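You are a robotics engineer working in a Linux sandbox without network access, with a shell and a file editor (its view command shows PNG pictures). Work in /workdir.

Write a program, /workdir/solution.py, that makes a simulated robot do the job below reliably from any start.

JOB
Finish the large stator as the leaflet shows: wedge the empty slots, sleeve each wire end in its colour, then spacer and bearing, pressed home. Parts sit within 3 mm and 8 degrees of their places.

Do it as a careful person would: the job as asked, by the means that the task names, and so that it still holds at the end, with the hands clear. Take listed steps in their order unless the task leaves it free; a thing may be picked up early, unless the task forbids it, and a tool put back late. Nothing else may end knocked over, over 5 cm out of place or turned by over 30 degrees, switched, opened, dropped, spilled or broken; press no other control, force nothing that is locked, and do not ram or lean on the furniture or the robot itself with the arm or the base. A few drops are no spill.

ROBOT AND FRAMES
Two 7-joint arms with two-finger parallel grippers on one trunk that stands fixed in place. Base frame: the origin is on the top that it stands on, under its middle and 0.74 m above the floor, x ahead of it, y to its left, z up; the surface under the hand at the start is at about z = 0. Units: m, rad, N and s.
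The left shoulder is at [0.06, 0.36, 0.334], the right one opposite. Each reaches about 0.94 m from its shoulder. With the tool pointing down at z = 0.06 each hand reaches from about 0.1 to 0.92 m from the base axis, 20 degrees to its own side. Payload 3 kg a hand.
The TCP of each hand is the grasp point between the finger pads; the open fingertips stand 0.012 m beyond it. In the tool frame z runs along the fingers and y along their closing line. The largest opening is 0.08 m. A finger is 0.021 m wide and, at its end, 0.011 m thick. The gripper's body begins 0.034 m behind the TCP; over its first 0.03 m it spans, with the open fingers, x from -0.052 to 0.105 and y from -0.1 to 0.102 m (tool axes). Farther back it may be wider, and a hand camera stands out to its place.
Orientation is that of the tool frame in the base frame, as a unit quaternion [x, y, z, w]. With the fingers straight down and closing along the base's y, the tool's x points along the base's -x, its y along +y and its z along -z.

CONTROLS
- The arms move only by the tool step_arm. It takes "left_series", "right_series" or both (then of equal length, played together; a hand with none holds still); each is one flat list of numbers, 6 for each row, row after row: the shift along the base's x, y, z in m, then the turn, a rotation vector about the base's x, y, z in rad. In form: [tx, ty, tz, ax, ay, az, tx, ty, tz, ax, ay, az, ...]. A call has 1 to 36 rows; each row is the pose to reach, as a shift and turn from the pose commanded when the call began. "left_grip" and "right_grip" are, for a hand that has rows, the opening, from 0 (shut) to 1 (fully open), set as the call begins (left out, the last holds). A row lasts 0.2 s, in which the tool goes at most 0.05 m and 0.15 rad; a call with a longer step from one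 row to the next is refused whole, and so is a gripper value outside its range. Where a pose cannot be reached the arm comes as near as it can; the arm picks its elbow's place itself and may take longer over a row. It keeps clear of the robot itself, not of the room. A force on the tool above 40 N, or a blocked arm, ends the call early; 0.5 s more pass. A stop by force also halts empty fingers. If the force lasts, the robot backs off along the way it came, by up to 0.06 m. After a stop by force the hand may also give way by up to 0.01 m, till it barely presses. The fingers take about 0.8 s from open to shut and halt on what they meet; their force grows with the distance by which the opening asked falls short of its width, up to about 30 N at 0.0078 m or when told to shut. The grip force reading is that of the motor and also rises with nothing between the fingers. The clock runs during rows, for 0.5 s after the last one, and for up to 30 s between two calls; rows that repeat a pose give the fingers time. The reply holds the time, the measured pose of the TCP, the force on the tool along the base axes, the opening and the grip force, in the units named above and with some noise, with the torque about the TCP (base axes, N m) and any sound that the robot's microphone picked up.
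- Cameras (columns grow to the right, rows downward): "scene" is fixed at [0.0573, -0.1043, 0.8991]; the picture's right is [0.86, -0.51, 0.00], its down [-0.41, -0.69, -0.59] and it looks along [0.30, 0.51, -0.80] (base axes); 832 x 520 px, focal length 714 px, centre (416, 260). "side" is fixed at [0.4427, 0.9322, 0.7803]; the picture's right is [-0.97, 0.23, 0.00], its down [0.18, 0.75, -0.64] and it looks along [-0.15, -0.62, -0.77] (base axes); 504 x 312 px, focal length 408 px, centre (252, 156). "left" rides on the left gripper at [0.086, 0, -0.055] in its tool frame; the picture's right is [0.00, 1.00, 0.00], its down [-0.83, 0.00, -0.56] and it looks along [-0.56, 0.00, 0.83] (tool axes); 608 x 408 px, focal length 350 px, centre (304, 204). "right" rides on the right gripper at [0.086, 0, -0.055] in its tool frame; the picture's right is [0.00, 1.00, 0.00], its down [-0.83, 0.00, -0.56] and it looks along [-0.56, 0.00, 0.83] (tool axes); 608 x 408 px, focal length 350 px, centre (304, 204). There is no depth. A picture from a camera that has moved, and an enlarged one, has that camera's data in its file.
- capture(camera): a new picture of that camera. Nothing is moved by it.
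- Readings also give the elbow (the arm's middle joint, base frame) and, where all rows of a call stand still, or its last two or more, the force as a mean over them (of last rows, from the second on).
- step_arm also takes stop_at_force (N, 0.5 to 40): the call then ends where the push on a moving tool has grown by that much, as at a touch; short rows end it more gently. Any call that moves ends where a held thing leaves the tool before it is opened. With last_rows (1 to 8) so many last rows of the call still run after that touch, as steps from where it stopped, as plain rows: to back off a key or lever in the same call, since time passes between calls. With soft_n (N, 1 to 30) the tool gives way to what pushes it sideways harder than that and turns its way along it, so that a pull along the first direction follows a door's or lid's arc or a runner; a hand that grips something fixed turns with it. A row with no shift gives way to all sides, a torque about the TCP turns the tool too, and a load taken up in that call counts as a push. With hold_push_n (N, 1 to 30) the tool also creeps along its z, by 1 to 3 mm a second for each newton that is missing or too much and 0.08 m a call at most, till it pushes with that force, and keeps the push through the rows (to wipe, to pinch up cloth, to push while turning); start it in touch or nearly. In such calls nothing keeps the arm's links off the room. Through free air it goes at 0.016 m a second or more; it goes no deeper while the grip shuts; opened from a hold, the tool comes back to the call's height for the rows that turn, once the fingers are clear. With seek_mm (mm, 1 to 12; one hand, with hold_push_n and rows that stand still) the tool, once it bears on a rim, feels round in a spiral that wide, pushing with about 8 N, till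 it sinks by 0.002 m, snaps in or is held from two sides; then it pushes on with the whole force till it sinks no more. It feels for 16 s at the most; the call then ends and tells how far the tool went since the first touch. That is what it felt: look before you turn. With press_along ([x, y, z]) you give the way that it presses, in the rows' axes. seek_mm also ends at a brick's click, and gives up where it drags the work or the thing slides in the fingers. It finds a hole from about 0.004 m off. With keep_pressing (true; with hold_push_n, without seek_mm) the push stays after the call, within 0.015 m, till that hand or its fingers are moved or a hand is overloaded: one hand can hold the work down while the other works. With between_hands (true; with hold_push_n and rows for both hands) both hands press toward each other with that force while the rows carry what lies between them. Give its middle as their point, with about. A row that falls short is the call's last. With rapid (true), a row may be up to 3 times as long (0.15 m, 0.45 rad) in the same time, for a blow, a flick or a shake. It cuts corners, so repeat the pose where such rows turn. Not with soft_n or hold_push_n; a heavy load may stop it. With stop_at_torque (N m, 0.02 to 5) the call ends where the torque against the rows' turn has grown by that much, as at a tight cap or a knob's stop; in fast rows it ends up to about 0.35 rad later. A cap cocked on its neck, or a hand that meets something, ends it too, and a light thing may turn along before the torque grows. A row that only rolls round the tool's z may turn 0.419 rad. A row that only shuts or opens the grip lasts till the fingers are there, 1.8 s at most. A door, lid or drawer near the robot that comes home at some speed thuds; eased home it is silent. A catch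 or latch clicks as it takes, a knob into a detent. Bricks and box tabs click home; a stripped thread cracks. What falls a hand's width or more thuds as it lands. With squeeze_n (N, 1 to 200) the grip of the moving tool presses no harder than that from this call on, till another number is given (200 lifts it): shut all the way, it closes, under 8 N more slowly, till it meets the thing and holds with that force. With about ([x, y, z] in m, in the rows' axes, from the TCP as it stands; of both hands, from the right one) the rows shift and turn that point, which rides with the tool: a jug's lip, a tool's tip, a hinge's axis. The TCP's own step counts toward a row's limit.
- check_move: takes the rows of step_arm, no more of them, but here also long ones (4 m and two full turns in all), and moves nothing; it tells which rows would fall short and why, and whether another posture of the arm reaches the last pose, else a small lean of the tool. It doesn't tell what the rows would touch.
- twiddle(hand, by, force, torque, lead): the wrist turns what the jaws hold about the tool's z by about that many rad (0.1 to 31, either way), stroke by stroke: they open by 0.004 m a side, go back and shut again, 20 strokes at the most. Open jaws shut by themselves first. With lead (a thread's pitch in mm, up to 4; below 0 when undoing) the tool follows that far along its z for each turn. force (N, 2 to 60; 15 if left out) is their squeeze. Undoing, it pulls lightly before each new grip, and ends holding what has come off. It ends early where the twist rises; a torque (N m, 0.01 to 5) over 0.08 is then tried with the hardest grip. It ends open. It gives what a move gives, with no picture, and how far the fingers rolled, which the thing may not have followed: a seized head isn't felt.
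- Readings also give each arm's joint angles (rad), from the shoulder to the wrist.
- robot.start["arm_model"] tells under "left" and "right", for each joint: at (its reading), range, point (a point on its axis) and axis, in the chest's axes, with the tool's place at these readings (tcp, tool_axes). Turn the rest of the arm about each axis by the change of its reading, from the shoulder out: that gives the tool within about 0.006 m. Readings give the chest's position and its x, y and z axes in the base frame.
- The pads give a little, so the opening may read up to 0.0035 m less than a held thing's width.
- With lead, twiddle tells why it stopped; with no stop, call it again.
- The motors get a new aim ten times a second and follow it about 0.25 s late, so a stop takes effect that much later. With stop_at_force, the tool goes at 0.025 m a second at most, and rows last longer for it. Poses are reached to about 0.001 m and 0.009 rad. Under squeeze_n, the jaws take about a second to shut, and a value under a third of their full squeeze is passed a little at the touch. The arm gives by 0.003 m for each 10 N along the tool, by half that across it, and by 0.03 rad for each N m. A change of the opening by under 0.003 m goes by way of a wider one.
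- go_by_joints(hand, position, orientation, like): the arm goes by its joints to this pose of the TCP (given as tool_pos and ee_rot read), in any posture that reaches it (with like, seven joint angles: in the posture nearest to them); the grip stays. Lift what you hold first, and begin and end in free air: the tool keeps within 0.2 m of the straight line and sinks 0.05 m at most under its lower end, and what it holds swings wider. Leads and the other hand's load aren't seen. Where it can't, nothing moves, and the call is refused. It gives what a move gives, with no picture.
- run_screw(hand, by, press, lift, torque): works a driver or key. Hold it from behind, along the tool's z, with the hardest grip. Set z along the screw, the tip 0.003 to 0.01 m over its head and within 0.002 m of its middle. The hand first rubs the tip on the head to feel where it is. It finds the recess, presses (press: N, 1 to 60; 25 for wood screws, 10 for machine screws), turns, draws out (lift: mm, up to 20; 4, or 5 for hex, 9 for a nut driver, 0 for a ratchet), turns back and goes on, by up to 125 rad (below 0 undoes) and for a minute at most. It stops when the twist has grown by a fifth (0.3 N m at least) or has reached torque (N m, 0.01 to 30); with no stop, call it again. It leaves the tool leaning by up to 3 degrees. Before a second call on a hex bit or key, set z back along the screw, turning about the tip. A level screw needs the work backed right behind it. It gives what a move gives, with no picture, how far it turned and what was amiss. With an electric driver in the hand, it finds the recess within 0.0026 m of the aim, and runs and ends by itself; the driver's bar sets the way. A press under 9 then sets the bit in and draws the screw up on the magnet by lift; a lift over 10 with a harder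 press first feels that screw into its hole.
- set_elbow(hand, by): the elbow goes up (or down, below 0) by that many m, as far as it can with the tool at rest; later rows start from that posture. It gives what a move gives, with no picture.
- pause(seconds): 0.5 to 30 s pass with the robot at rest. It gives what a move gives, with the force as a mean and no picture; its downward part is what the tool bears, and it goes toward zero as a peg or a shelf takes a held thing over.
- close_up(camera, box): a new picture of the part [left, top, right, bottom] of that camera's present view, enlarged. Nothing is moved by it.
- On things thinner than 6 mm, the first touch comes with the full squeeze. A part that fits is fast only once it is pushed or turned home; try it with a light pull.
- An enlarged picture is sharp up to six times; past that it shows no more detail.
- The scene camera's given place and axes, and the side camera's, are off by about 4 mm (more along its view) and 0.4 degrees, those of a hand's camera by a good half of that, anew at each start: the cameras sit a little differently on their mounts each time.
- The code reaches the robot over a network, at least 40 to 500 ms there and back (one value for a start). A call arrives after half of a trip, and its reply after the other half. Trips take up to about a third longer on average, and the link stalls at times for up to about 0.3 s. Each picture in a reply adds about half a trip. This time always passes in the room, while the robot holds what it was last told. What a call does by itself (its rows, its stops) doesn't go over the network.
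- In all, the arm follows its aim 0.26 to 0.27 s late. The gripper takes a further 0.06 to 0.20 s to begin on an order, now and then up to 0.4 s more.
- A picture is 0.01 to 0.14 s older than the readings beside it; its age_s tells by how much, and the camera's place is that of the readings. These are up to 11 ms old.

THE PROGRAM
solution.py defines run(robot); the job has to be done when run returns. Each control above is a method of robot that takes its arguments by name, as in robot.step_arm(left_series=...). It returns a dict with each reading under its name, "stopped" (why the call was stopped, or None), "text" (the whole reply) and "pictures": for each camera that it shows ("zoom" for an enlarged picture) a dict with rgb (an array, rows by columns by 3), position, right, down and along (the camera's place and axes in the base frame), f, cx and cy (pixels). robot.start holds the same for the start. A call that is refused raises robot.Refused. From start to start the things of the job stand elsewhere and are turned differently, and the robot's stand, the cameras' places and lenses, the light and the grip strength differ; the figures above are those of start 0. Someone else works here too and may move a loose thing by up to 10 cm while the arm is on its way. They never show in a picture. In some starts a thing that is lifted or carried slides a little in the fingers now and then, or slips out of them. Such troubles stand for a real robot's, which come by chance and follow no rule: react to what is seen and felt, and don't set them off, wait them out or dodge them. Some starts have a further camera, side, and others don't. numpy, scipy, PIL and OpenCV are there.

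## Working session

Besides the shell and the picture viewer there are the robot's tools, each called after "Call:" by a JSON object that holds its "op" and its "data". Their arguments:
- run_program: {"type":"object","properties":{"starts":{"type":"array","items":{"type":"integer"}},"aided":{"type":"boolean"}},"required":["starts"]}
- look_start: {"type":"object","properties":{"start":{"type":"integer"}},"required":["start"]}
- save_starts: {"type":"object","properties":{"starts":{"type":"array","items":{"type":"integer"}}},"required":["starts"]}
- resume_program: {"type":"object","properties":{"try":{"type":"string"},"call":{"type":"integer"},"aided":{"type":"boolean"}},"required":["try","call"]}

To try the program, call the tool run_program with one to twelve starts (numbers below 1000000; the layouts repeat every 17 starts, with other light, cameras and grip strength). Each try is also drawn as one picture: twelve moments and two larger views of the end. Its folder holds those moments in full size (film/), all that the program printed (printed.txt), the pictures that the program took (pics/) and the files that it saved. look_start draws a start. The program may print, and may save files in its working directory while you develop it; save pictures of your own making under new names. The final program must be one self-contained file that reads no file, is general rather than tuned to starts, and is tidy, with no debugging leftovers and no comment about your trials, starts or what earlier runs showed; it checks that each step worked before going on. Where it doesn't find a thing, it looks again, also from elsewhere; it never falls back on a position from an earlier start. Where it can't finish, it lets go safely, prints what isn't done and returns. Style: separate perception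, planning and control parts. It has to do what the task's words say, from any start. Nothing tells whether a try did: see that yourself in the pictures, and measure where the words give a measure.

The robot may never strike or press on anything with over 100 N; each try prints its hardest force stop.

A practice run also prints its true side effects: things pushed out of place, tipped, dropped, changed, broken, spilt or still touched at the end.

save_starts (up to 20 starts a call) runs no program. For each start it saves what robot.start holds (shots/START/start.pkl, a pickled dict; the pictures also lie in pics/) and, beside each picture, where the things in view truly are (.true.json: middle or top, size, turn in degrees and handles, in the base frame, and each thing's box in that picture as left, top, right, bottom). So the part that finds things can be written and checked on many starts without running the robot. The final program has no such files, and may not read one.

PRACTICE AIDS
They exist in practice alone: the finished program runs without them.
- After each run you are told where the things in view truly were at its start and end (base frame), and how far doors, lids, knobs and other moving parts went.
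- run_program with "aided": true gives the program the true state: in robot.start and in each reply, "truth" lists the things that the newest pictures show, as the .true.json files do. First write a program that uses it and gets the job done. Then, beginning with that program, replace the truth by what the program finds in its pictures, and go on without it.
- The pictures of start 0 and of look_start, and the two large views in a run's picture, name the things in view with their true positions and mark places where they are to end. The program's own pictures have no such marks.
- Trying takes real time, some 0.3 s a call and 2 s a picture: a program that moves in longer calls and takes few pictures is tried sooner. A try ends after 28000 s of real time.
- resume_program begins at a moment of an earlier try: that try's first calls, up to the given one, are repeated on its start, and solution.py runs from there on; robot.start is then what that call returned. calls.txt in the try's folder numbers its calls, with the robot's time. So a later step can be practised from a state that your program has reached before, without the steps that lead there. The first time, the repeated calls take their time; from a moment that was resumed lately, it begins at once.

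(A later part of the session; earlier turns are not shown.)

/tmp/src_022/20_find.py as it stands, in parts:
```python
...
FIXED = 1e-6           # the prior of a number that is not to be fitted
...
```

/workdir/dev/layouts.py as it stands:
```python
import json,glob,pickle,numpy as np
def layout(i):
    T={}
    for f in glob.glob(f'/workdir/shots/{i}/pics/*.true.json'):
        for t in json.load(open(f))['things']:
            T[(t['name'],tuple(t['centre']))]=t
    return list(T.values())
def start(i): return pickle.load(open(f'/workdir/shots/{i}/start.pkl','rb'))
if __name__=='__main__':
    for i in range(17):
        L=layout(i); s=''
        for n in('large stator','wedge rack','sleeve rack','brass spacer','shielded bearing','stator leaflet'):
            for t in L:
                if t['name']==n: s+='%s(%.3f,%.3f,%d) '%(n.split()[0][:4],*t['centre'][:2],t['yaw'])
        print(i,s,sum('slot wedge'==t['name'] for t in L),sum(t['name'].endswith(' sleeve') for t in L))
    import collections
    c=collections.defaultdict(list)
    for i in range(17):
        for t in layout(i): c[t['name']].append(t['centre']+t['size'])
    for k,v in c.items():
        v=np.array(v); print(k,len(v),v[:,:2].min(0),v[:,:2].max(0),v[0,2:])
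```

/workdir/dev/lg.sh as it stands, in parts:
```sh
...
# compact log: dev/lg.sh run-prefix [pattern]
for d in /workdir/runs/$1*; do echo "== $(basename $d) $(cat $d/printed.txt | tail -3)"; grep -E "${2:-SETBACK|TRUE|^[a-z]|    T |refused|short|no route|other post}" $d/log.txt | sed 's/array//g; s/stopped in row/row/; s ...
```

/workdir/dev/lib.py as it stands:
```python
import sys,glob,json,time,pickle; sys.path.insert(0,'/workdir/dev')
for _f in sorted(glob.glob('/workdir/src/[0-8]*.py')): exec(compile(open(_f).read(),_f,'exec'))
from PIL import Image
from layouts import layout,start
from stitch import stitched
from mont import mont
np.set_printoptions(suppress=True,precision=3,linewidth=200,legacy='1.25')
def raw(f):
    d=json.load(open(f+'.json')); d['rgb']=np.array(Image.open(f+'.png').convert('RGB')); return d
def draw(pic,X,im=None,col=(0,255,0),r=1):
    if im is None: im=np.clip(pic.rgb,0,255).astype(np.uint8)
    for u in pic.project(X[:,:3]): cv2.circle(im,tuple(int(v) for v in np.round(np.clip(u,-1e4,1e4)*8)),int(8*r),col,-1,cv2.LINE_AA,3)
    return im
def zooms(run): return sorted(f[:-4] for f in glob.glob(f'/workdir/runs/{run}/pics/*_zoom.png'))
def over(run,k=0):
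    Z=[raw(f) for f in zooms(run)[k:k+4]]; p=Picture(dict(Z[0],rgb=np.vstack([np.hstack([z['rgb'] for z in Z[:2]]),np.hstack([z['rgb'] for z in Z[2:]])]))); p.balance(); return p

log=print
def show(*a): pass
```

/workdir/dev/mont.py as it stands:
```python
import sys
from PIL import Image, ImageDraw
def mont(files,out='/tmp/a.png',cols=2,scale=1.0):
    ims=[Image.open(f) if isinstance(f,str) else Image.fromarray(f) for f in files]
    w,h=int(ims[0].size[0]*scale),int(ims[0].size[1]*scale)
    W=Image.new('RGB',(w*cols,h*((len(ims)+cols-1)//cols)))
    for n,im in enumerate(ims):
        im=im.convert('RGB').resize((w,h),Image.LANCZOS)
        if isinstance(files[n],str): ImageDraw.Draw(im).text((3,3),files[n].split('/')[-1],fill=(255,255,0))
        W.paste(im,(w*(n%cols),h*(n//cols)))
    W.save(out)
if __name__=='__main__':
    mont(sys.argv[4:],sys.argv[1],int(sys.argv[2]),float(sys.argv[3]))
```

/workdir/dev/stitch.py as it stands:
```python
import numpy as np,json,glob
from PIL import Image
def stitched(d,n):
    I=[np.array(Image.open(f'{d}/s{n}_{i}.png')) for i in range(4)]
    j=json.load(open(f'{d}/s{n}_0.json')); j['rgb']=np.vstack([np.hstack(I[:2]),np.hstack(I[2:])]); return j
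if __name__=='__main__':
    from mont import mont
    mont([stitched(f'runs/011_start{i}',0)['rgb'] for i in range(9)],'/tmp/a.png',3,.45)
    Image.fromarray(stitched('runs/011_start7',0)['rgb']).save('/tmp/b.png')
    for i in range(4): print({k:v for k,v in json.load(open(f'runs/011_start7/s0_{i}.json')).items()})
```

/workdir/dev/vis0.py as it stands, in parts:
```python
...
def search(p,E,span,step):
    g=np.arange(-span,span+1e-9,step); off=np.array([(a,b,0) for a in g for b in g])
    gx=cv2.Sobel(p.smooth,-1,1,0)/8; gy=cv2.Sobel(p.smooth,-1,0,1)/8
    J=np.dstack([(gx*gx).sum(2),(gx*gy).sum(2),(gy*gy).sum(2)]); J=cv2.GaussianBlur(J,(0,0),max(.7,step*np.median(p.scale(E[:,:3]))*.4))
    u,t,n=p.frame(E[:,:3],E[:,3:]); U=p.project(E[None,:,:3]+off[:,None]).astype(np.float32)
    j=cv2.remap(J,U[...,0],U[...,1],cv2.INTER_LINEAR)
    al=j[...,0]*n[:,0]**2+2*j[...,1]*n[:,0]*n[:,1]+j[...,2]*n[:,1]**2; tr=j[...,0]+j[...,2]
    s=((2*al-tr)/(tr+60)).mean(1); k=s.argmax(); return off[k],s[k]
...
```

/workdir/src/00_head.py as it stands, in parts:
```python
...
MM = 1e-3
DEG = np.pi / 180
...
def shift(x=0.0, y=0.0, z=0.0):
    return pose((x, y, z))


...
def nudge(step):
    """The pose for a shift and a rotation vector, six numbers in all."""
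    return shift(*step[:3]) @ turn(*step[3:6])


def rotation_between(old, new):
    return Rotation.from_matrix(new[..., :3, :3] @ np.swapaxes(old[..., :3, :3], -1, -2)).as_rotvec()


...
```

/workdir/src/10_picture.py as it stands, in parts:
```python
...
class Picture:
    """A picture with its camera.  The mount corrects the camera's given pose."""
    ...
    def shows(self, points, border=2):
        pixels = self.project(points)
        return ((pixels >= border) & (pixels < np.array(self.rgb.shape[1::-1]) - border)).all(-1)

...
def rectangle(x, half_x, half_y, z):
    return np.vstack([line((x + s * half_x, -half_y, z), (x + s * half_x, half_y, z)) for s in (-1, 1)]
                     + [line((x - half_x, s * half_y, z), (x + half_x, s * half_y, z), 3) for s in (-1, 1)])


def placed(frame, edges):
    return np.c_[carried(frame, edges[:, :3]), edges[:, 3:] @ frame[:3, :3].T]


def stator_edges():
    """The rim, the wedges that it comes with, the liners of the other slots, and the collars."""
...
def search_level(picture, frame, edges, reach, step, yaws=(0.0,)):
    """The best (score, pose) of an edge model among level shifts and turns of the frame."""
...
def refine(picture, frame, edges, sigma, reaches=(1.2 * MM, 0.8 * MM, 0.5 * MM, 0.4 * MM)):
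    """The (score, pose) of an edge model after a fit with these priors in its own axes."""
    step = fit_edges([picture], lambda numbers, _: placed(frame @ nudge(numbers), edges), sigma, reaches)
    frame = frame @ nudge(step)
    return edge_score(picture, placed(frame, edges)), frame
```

View /tmp/a.png

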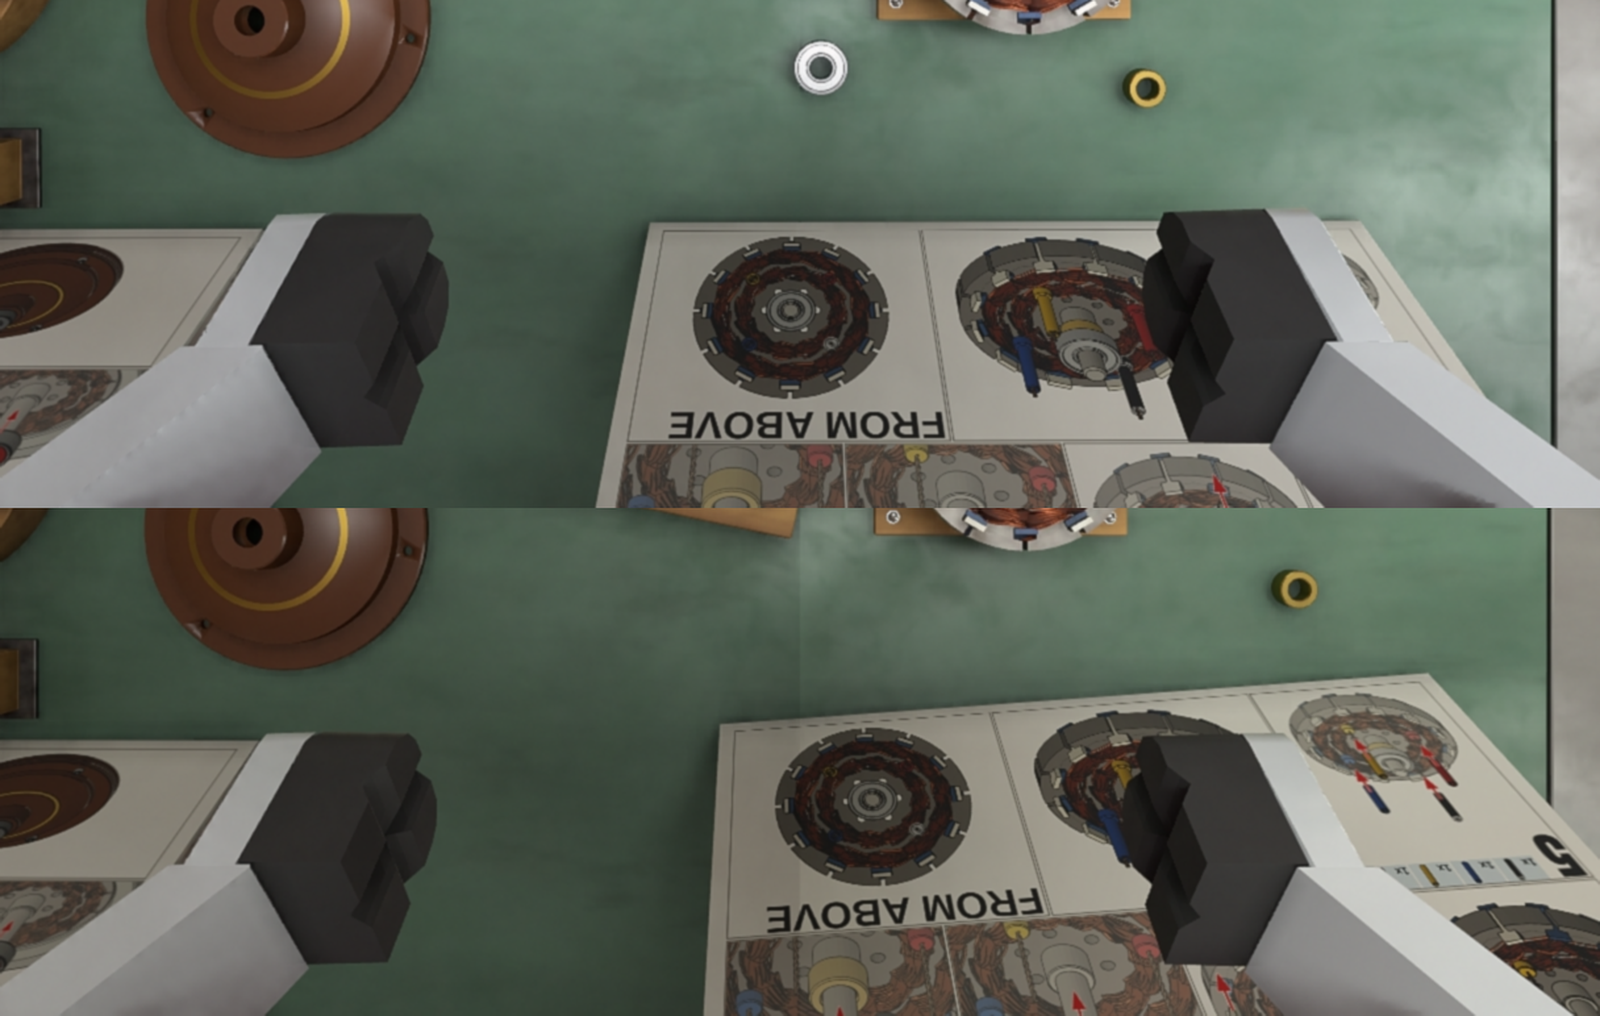

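```bash
cd /workdir; f(){ sed 's/array//g; s/stopped in row/row/; s/(left hand): the force on the tool changed/F/; s/(right hand): the force on the tool change/F/; s/the commanded pose.*one//; s/  */ /g' | cut -c1-150; }; grep -E '^[a-z]|entry|down|pick err|other|refused' runs/026_start23/log.txt | f; grep -v -E 'step_arm$|close_up$|go_by_joints$|check_move$' runs/026_start23/calls.txt; for r in runs/026* runs/025* runs/022_start0; do grep -E '^(wedge|.* sleeve|brass|steel)|entry' $r/log.txt | grep -v SETB| awk '/entry/{printf "%s",($0~/None/)?"o":"x";next}{printf " %s",substr($1,1,3)}'; echo; done
```

```text
stator score 0.72
calibrate [-2.12 -3.26 -0. 0. -0. 1.55 -2.69 0.64 -3.68 3.04 1.9 2.53] [0.78, 0.69, 0.78, 0.74]
wedge at 180 degrees left 2.98 tilt 12 t 40.7
 pick err [ 0.72 -0.47 0.01] None
 entry err [-0.2 0.03 1.22] None [ 0.6 -0.9 0.3]
 down err [-0.3 -0.17 0.42] None [-0.2 -0.2 0.1]
wedge at 0 degrees left 2.62 tilt 30 t 90.8
 pick err [ 0.21 -0.35 -0.24] None
 entry err [0.32 0.15 0.44] None [-0.2 -0.1 0.4]
 down err [ 0.42 -0.15 0.14] None [ 0.6 -0.7 0.2]
wedge at 90 degrees right 2.91 tilt 0 t 135.8
calibrate [ 1.16 0.61 0. 0. 0. 0.77 -0.15 -1.95 -1.65 3.3 3.53 -3.09] [0.76, 0.69, 0.7, 0.71]
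 pick err [-0.24 0.13 -0.1 ] None
 entry err [0.33 0.11 0.24] None [-0.3 -0.1 -0.1]
 down err [0.23 0.71 0.54] None [ 0.3 0.5 -0.2]
wedge at 270 degrees right 0.14 tilt 0 t 207.0
 pick err [0.2 0.44 0.5 ] None
 entry err [0.41 0.35 0.88] None [-1. -0.1 -0.4]
 down err [-0.49 0.35 0.08] None [ 0.4 -0.1 -0.6]
black sleeve right 0.74 tilt 0 t 239.6
 pick err [-0.41 0.36 -0. ] None
 entry err [-0.12 0.37 2.79] row 9 Fd [-1. 0.8 0.5]
 entry err [ 0.7 -0.68 4.09] row 9 Fd [ 0.4 -0.3 0.3]
 entry err [-0.29 -0.04 -1.25] None [-0.7 0.2 0.8]
 down err [-0.99 0.26 0.05] None [ 0.4 -0.6 -0.2]
red sleeve right 0.14 tilt 0 t 290.0
 pick err [-0.21 -0.29 -0.7 ] None
 entry err [-0.57 0.46 1.77] row 10 F [-0.3 0.7 -1.8]
 entry err [ 1.27 -0.14 3.98] row 8 Fd [-0.2 -0.5 0.7]
 entry err [-1.08 -0.03 -0.08] None [-0.1 -0.4 -0.5]
 down err [-0.98 -0.03 0.22] None [0.5 0. 0.9]
yellow sleeve right 1.48 tilt 6 t 340.2
 pick err [ 0.03 -0.49 0.38] None
 entry err [-0.31 0.44 -0.14] None [-0.5 0. -0.5]
 down err [-0.41 0.24 0.06] None [-2.9 3.2 0.8]
blue sleeve right 0.09 tilt 0 t 378.4
 pick err [ 0.55 -0.76 -0.3 ] None
 entry err [-0.08 0.62 1.95] row 9 Fd [-0.4 0. 0.5]
 entry err [ 0.82 -0.58 4.13] row 6 Fd [-0.6 0.1 0.2]
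 entry err [-0.5 -0.11 0.3 ] None [-0.3 1.6 0.4]
 down err [-1. -0.41 0. ] None [-0.3 0.2 0.4]
brass spacer right 1.02 tilt 6 t 427.2
 pick err [-0.05 0.06 -0.21] None
 entry err [-0.35 0.67 1.79] row 10 F [ 0.9 -0.3 -0.2]
 entry err [ 0.23 -0.75 -0.39] None [-0.2 -0.6 -0.1]
 down err [ 0.33 -0.25 -0.09] None [ 0. -0.7 -0.3]
steel bearing right 0.08 tilt 0 t 478.0
 pick err [0.13 0.21 0.5 ] None
 entry err [-0. 0.17 -0.14] None [-0.2 -0.6 -0.5]
 down err [0.5 0.17 0.36] None [-0.6 -0.1 -1.2]
 wedo wedo wedo wedo blao redo yelo bluo braxxxxxxxx stexxxxxxxx
 wedo wedo wedo wedo blao redxo yelxo bluxxxxxo brao stexxxxxxxx T
 wedo wedo wedo wed blao redo yelo blu bluo brao stexo
 wedo wedo wedo wedo blaxxo redxxo yelo bluxxo braxo steo
 wedo wedo wedxxo wed
 wedo wedo wedo wedo blao redo yelo bluo braxo steo
 wedo wedo wed wedo wed blao redo yelo bluo bra
 wedxo wed wedo wedo
 wedo wedo wedo wedo blaxo redo yelo bluo brao stexo
```

View /workdir/runs/026_start23/film.png

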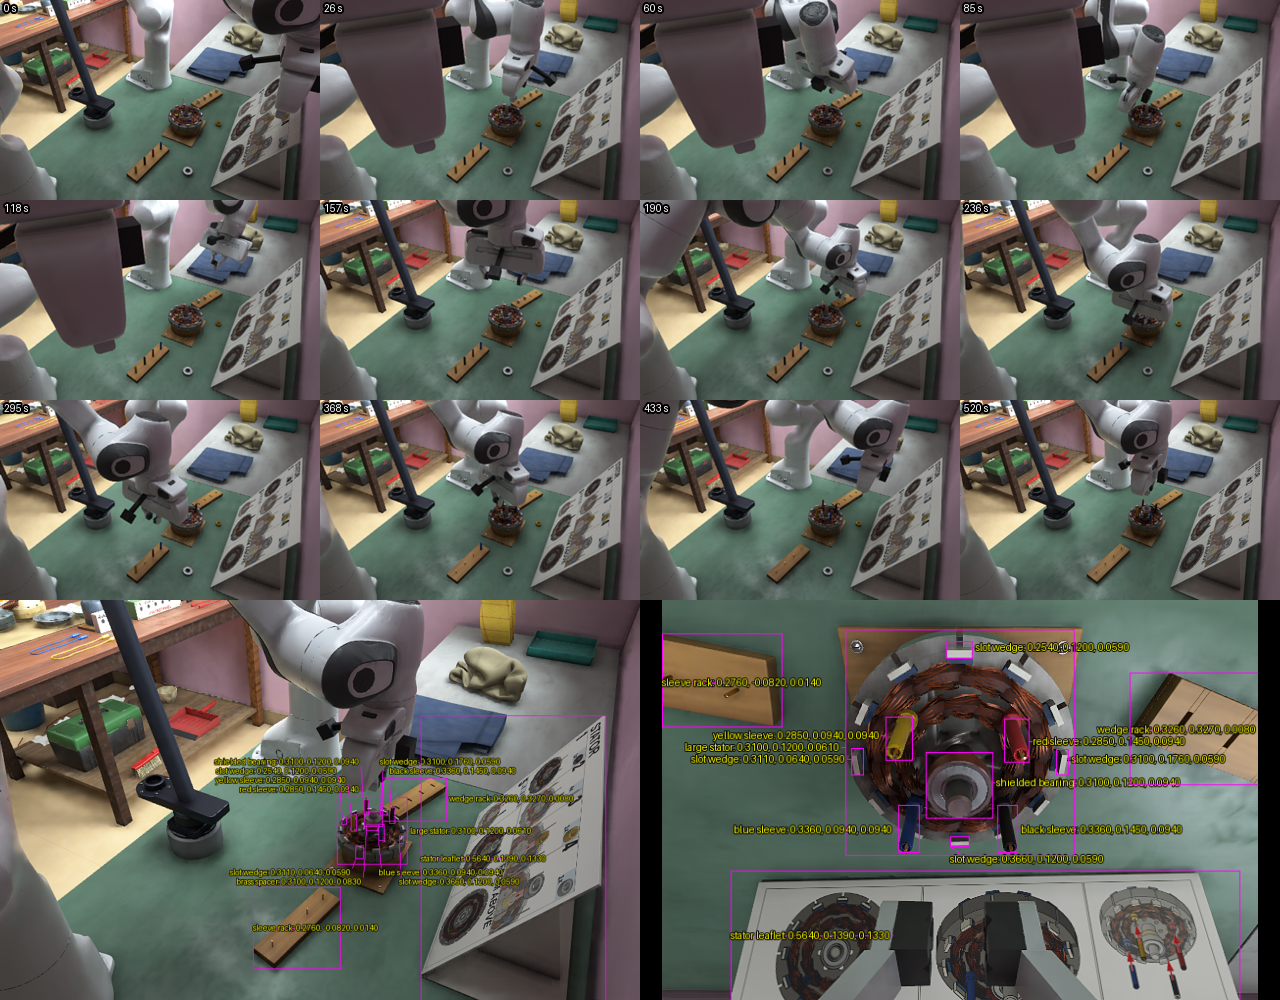

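```bash
cd /workdir
python - <<'E'
exec(open('/workdir/dev/lib.py').read())
import re
def mounts(run):
    return [nudge(np.array(re.search(r'\[(.*?)\]',l)[1].split(),float)[6:]*1e-3) for l in open(f'runs/{run}/log.txt') if l.startswith('calibrate')]
run='026_start23'; M=mounts(run); st=shift(.31,.12); n=0
for k,f in enumerate(zooms(run)):
    d=raw(f)
    if k<4 or d['f']>900: continue
    p=Picture(d,M[0 if k<16 else 1]); E=stator_edges(); E=E[p.shows(placed(st,E)[:,:3],8)]
    if len(E)<150: continue
    _,fr=search_level(p,st,E[::2],3*MM,.75*MM)
    s0,f0=refine(p,fr,E,[MM,MM,.1*MM,FIXED,FIXED,DEG]); s,fr=refine(p,fr,E,[MM,MM,1.5*MM,FIXED,FIXED,DEG]); s2,f2=refine(p,fr,E,[MM,MM,1.5*MM,.3*DEG,.3*DEG,DEG])
    if s>.5 and n<22: n+=1; print(k,p.camera[2,3].round(3),'%.2f %.2f %.2f'%(s0,s,s2),((f0-st)[:3,3]*1e3).round(2),((fr-st)[:3,3]*1e3).round(2),((f2-st)[:3,3]*1e3).round(2),(rotation_between(st,f2)*1e3).round(1))
ims=[]
for run,k,st in(('026_start21',4,shift(.36,.37)),('026_start21',6,shift(.36,.37)),('026_start21',53,shift(.36,.37))):
    p=Picture(raw(zooms(run)[k]),mounts(run)[int(k>30)])
    X=np.vstack([rectangle(0,59*MM,76*MM,z) for z in(0,.012)]); ims.append(draw(p,placed(st,X),r=1.5))
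mont(ims,'/tmp/a.png',3,.9)
E
```

```text
5 0.242 0.70 0.70 0.70 [-0.04 -0.29 -0.12] [-0.08 -0.29 -0.18] [-0.22 -0.28 -0.25] [0.2 1.5 1.1]
6 0.242 0.78 0.78 0.78 [-0.15 -0.21  0.05] [-0.16 -0.23  0.09] [-0.08 -0.01  0.01] [ 2.5 -0.7  1.4]
7 0.273 0.74 0.74 0.74 [-0.19 -0.3  -0.  ] [-0.19 -0.3  -0.  ] [-0.17 -0.33  0.  ] [-0.5 -0.3  1.7]
9 0.19 0.62 0.62 0.61 [-0.36 -0.09 -0.  ] [-0.36 -0.09 -0.  ] [-0.3   0.01 -0.03] [ 1.2 -0.4  1.9]
13 0.209 0.69 0.69 0.69 [-0.24 -0.35  0.06] [-0.28 -0.35  0.15] [-0.33 -0.27  0.18] [1.6 0.7 1.2]
17 0.239 0.69 0.69 0.69 [0.91 0.27 0.07] [0.93 0.29 0.11] [1.05 0.42 0.19] [ 1.5 -1.2  1.4]
18 0.239 0.71 0.71 0.71 [ 1.04  0.26 -0.06] [ 1.06  0.26 -0.08] [ 0.98  0.33 -0.04] [1.  0.8 1.3]
19 0.27 0.77 0.77 0.77 [ 0.67 -0.23  0.11] [ 0.66 -0.24  0.17] [ 0.6  -0.28  0.19] [-0.5  0.9  1.2]
21 0.171 0.63 0.63 0.63 [1.18 0.33 0.11] [1.19 0.09 0.38] [1.24 0.02 0.41] [-1.5 -1.6 -0.1]
25 0.17 0.77 0.77 0.77 [0.93 0.07 0.1 ] [ 0.93 -0.02  0.2 ] [ 0.91 -0.15  0.13] [-1.8  0.3  0.6]
29 0.217 0.64 0.64 0.64 [1.13 0.18 0.15] [1.14 0.13 0.24] [1.14 0.03 0.29] [-1.3  0.2  1.4]
31 0.219 0.65 0.65 0.65 [ 1.37 -0.06  0.04] [ 1.38 -0.07  0.06] [ 1.36 -0.13  0.09] [-0.8  0.4  1.3]
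33 0.219 0.63 0.64 0.64 [ 1.13 -0.01  0.12] [ 1.14 -0.04  0.18] [ 1.14 -0.13  0.23] [-1.1  0.   1.2]
37 0.22 0.65 0.65 0.65 [1.16 0.1  0.28] [1.15 0.04 0.39] [ 1.14 -0.01  0.41] [-0.7  0.2  1.1]
39 0.219 0.64 0.64 0.64 [1.17 0.18 0.15] [1.17 0.15 0.2 ] [1.17 0.1  0.22] [-0.7 -0.1  1.4]
41 0.218 0.65 0.65 0.66 [1.31 0.03 0.14] [1.3 0.  0.2] [ 1.3  -0.05  0.22] [-0.8 -0.   1.1]
45 0.225 0.73 0.73 0.73 [ 0.88  0.1  -0.11] [ 0.9   0.13 -0.2 ] [ 0.89  0.13 -0.2 ] [0.  0.2 1.5]
49 0.215 0.69 0.69 0.69 [0.88 0.31 0.03] [0.88 0.3  0.04] [0.9  0.35 0.03] [ 0.6 -0.3  1.2]
51 0.218 0.70 0.70 0.70 [ 1.3  -0.02  0.06] [ 1.3  -0.04  0.09] [ 1.31 -0.02  0.09] [ 0.2 -0.2  1.1]
53 0.217 0.70 0.70 0.70 [ 1.43 -0.07  0.07] [ 1.44 -0.08  0.11] [ 1.45 -0.08  0.11] [ 0.1 -0.2  1. ]
57 0.208 0.62 0.62 0.62 [0.98 0.03 0.12] [0.96 0.03 0.17] [0.91 0.07 0.17] [0.7 0.7 1.4]
59 0.209 0.61 0.61 0.61 [1.04 0.34 0.04] [1.04 0.34 0.06] [1.03 0.39 0.06] [0.9 0.2 1.4]
```

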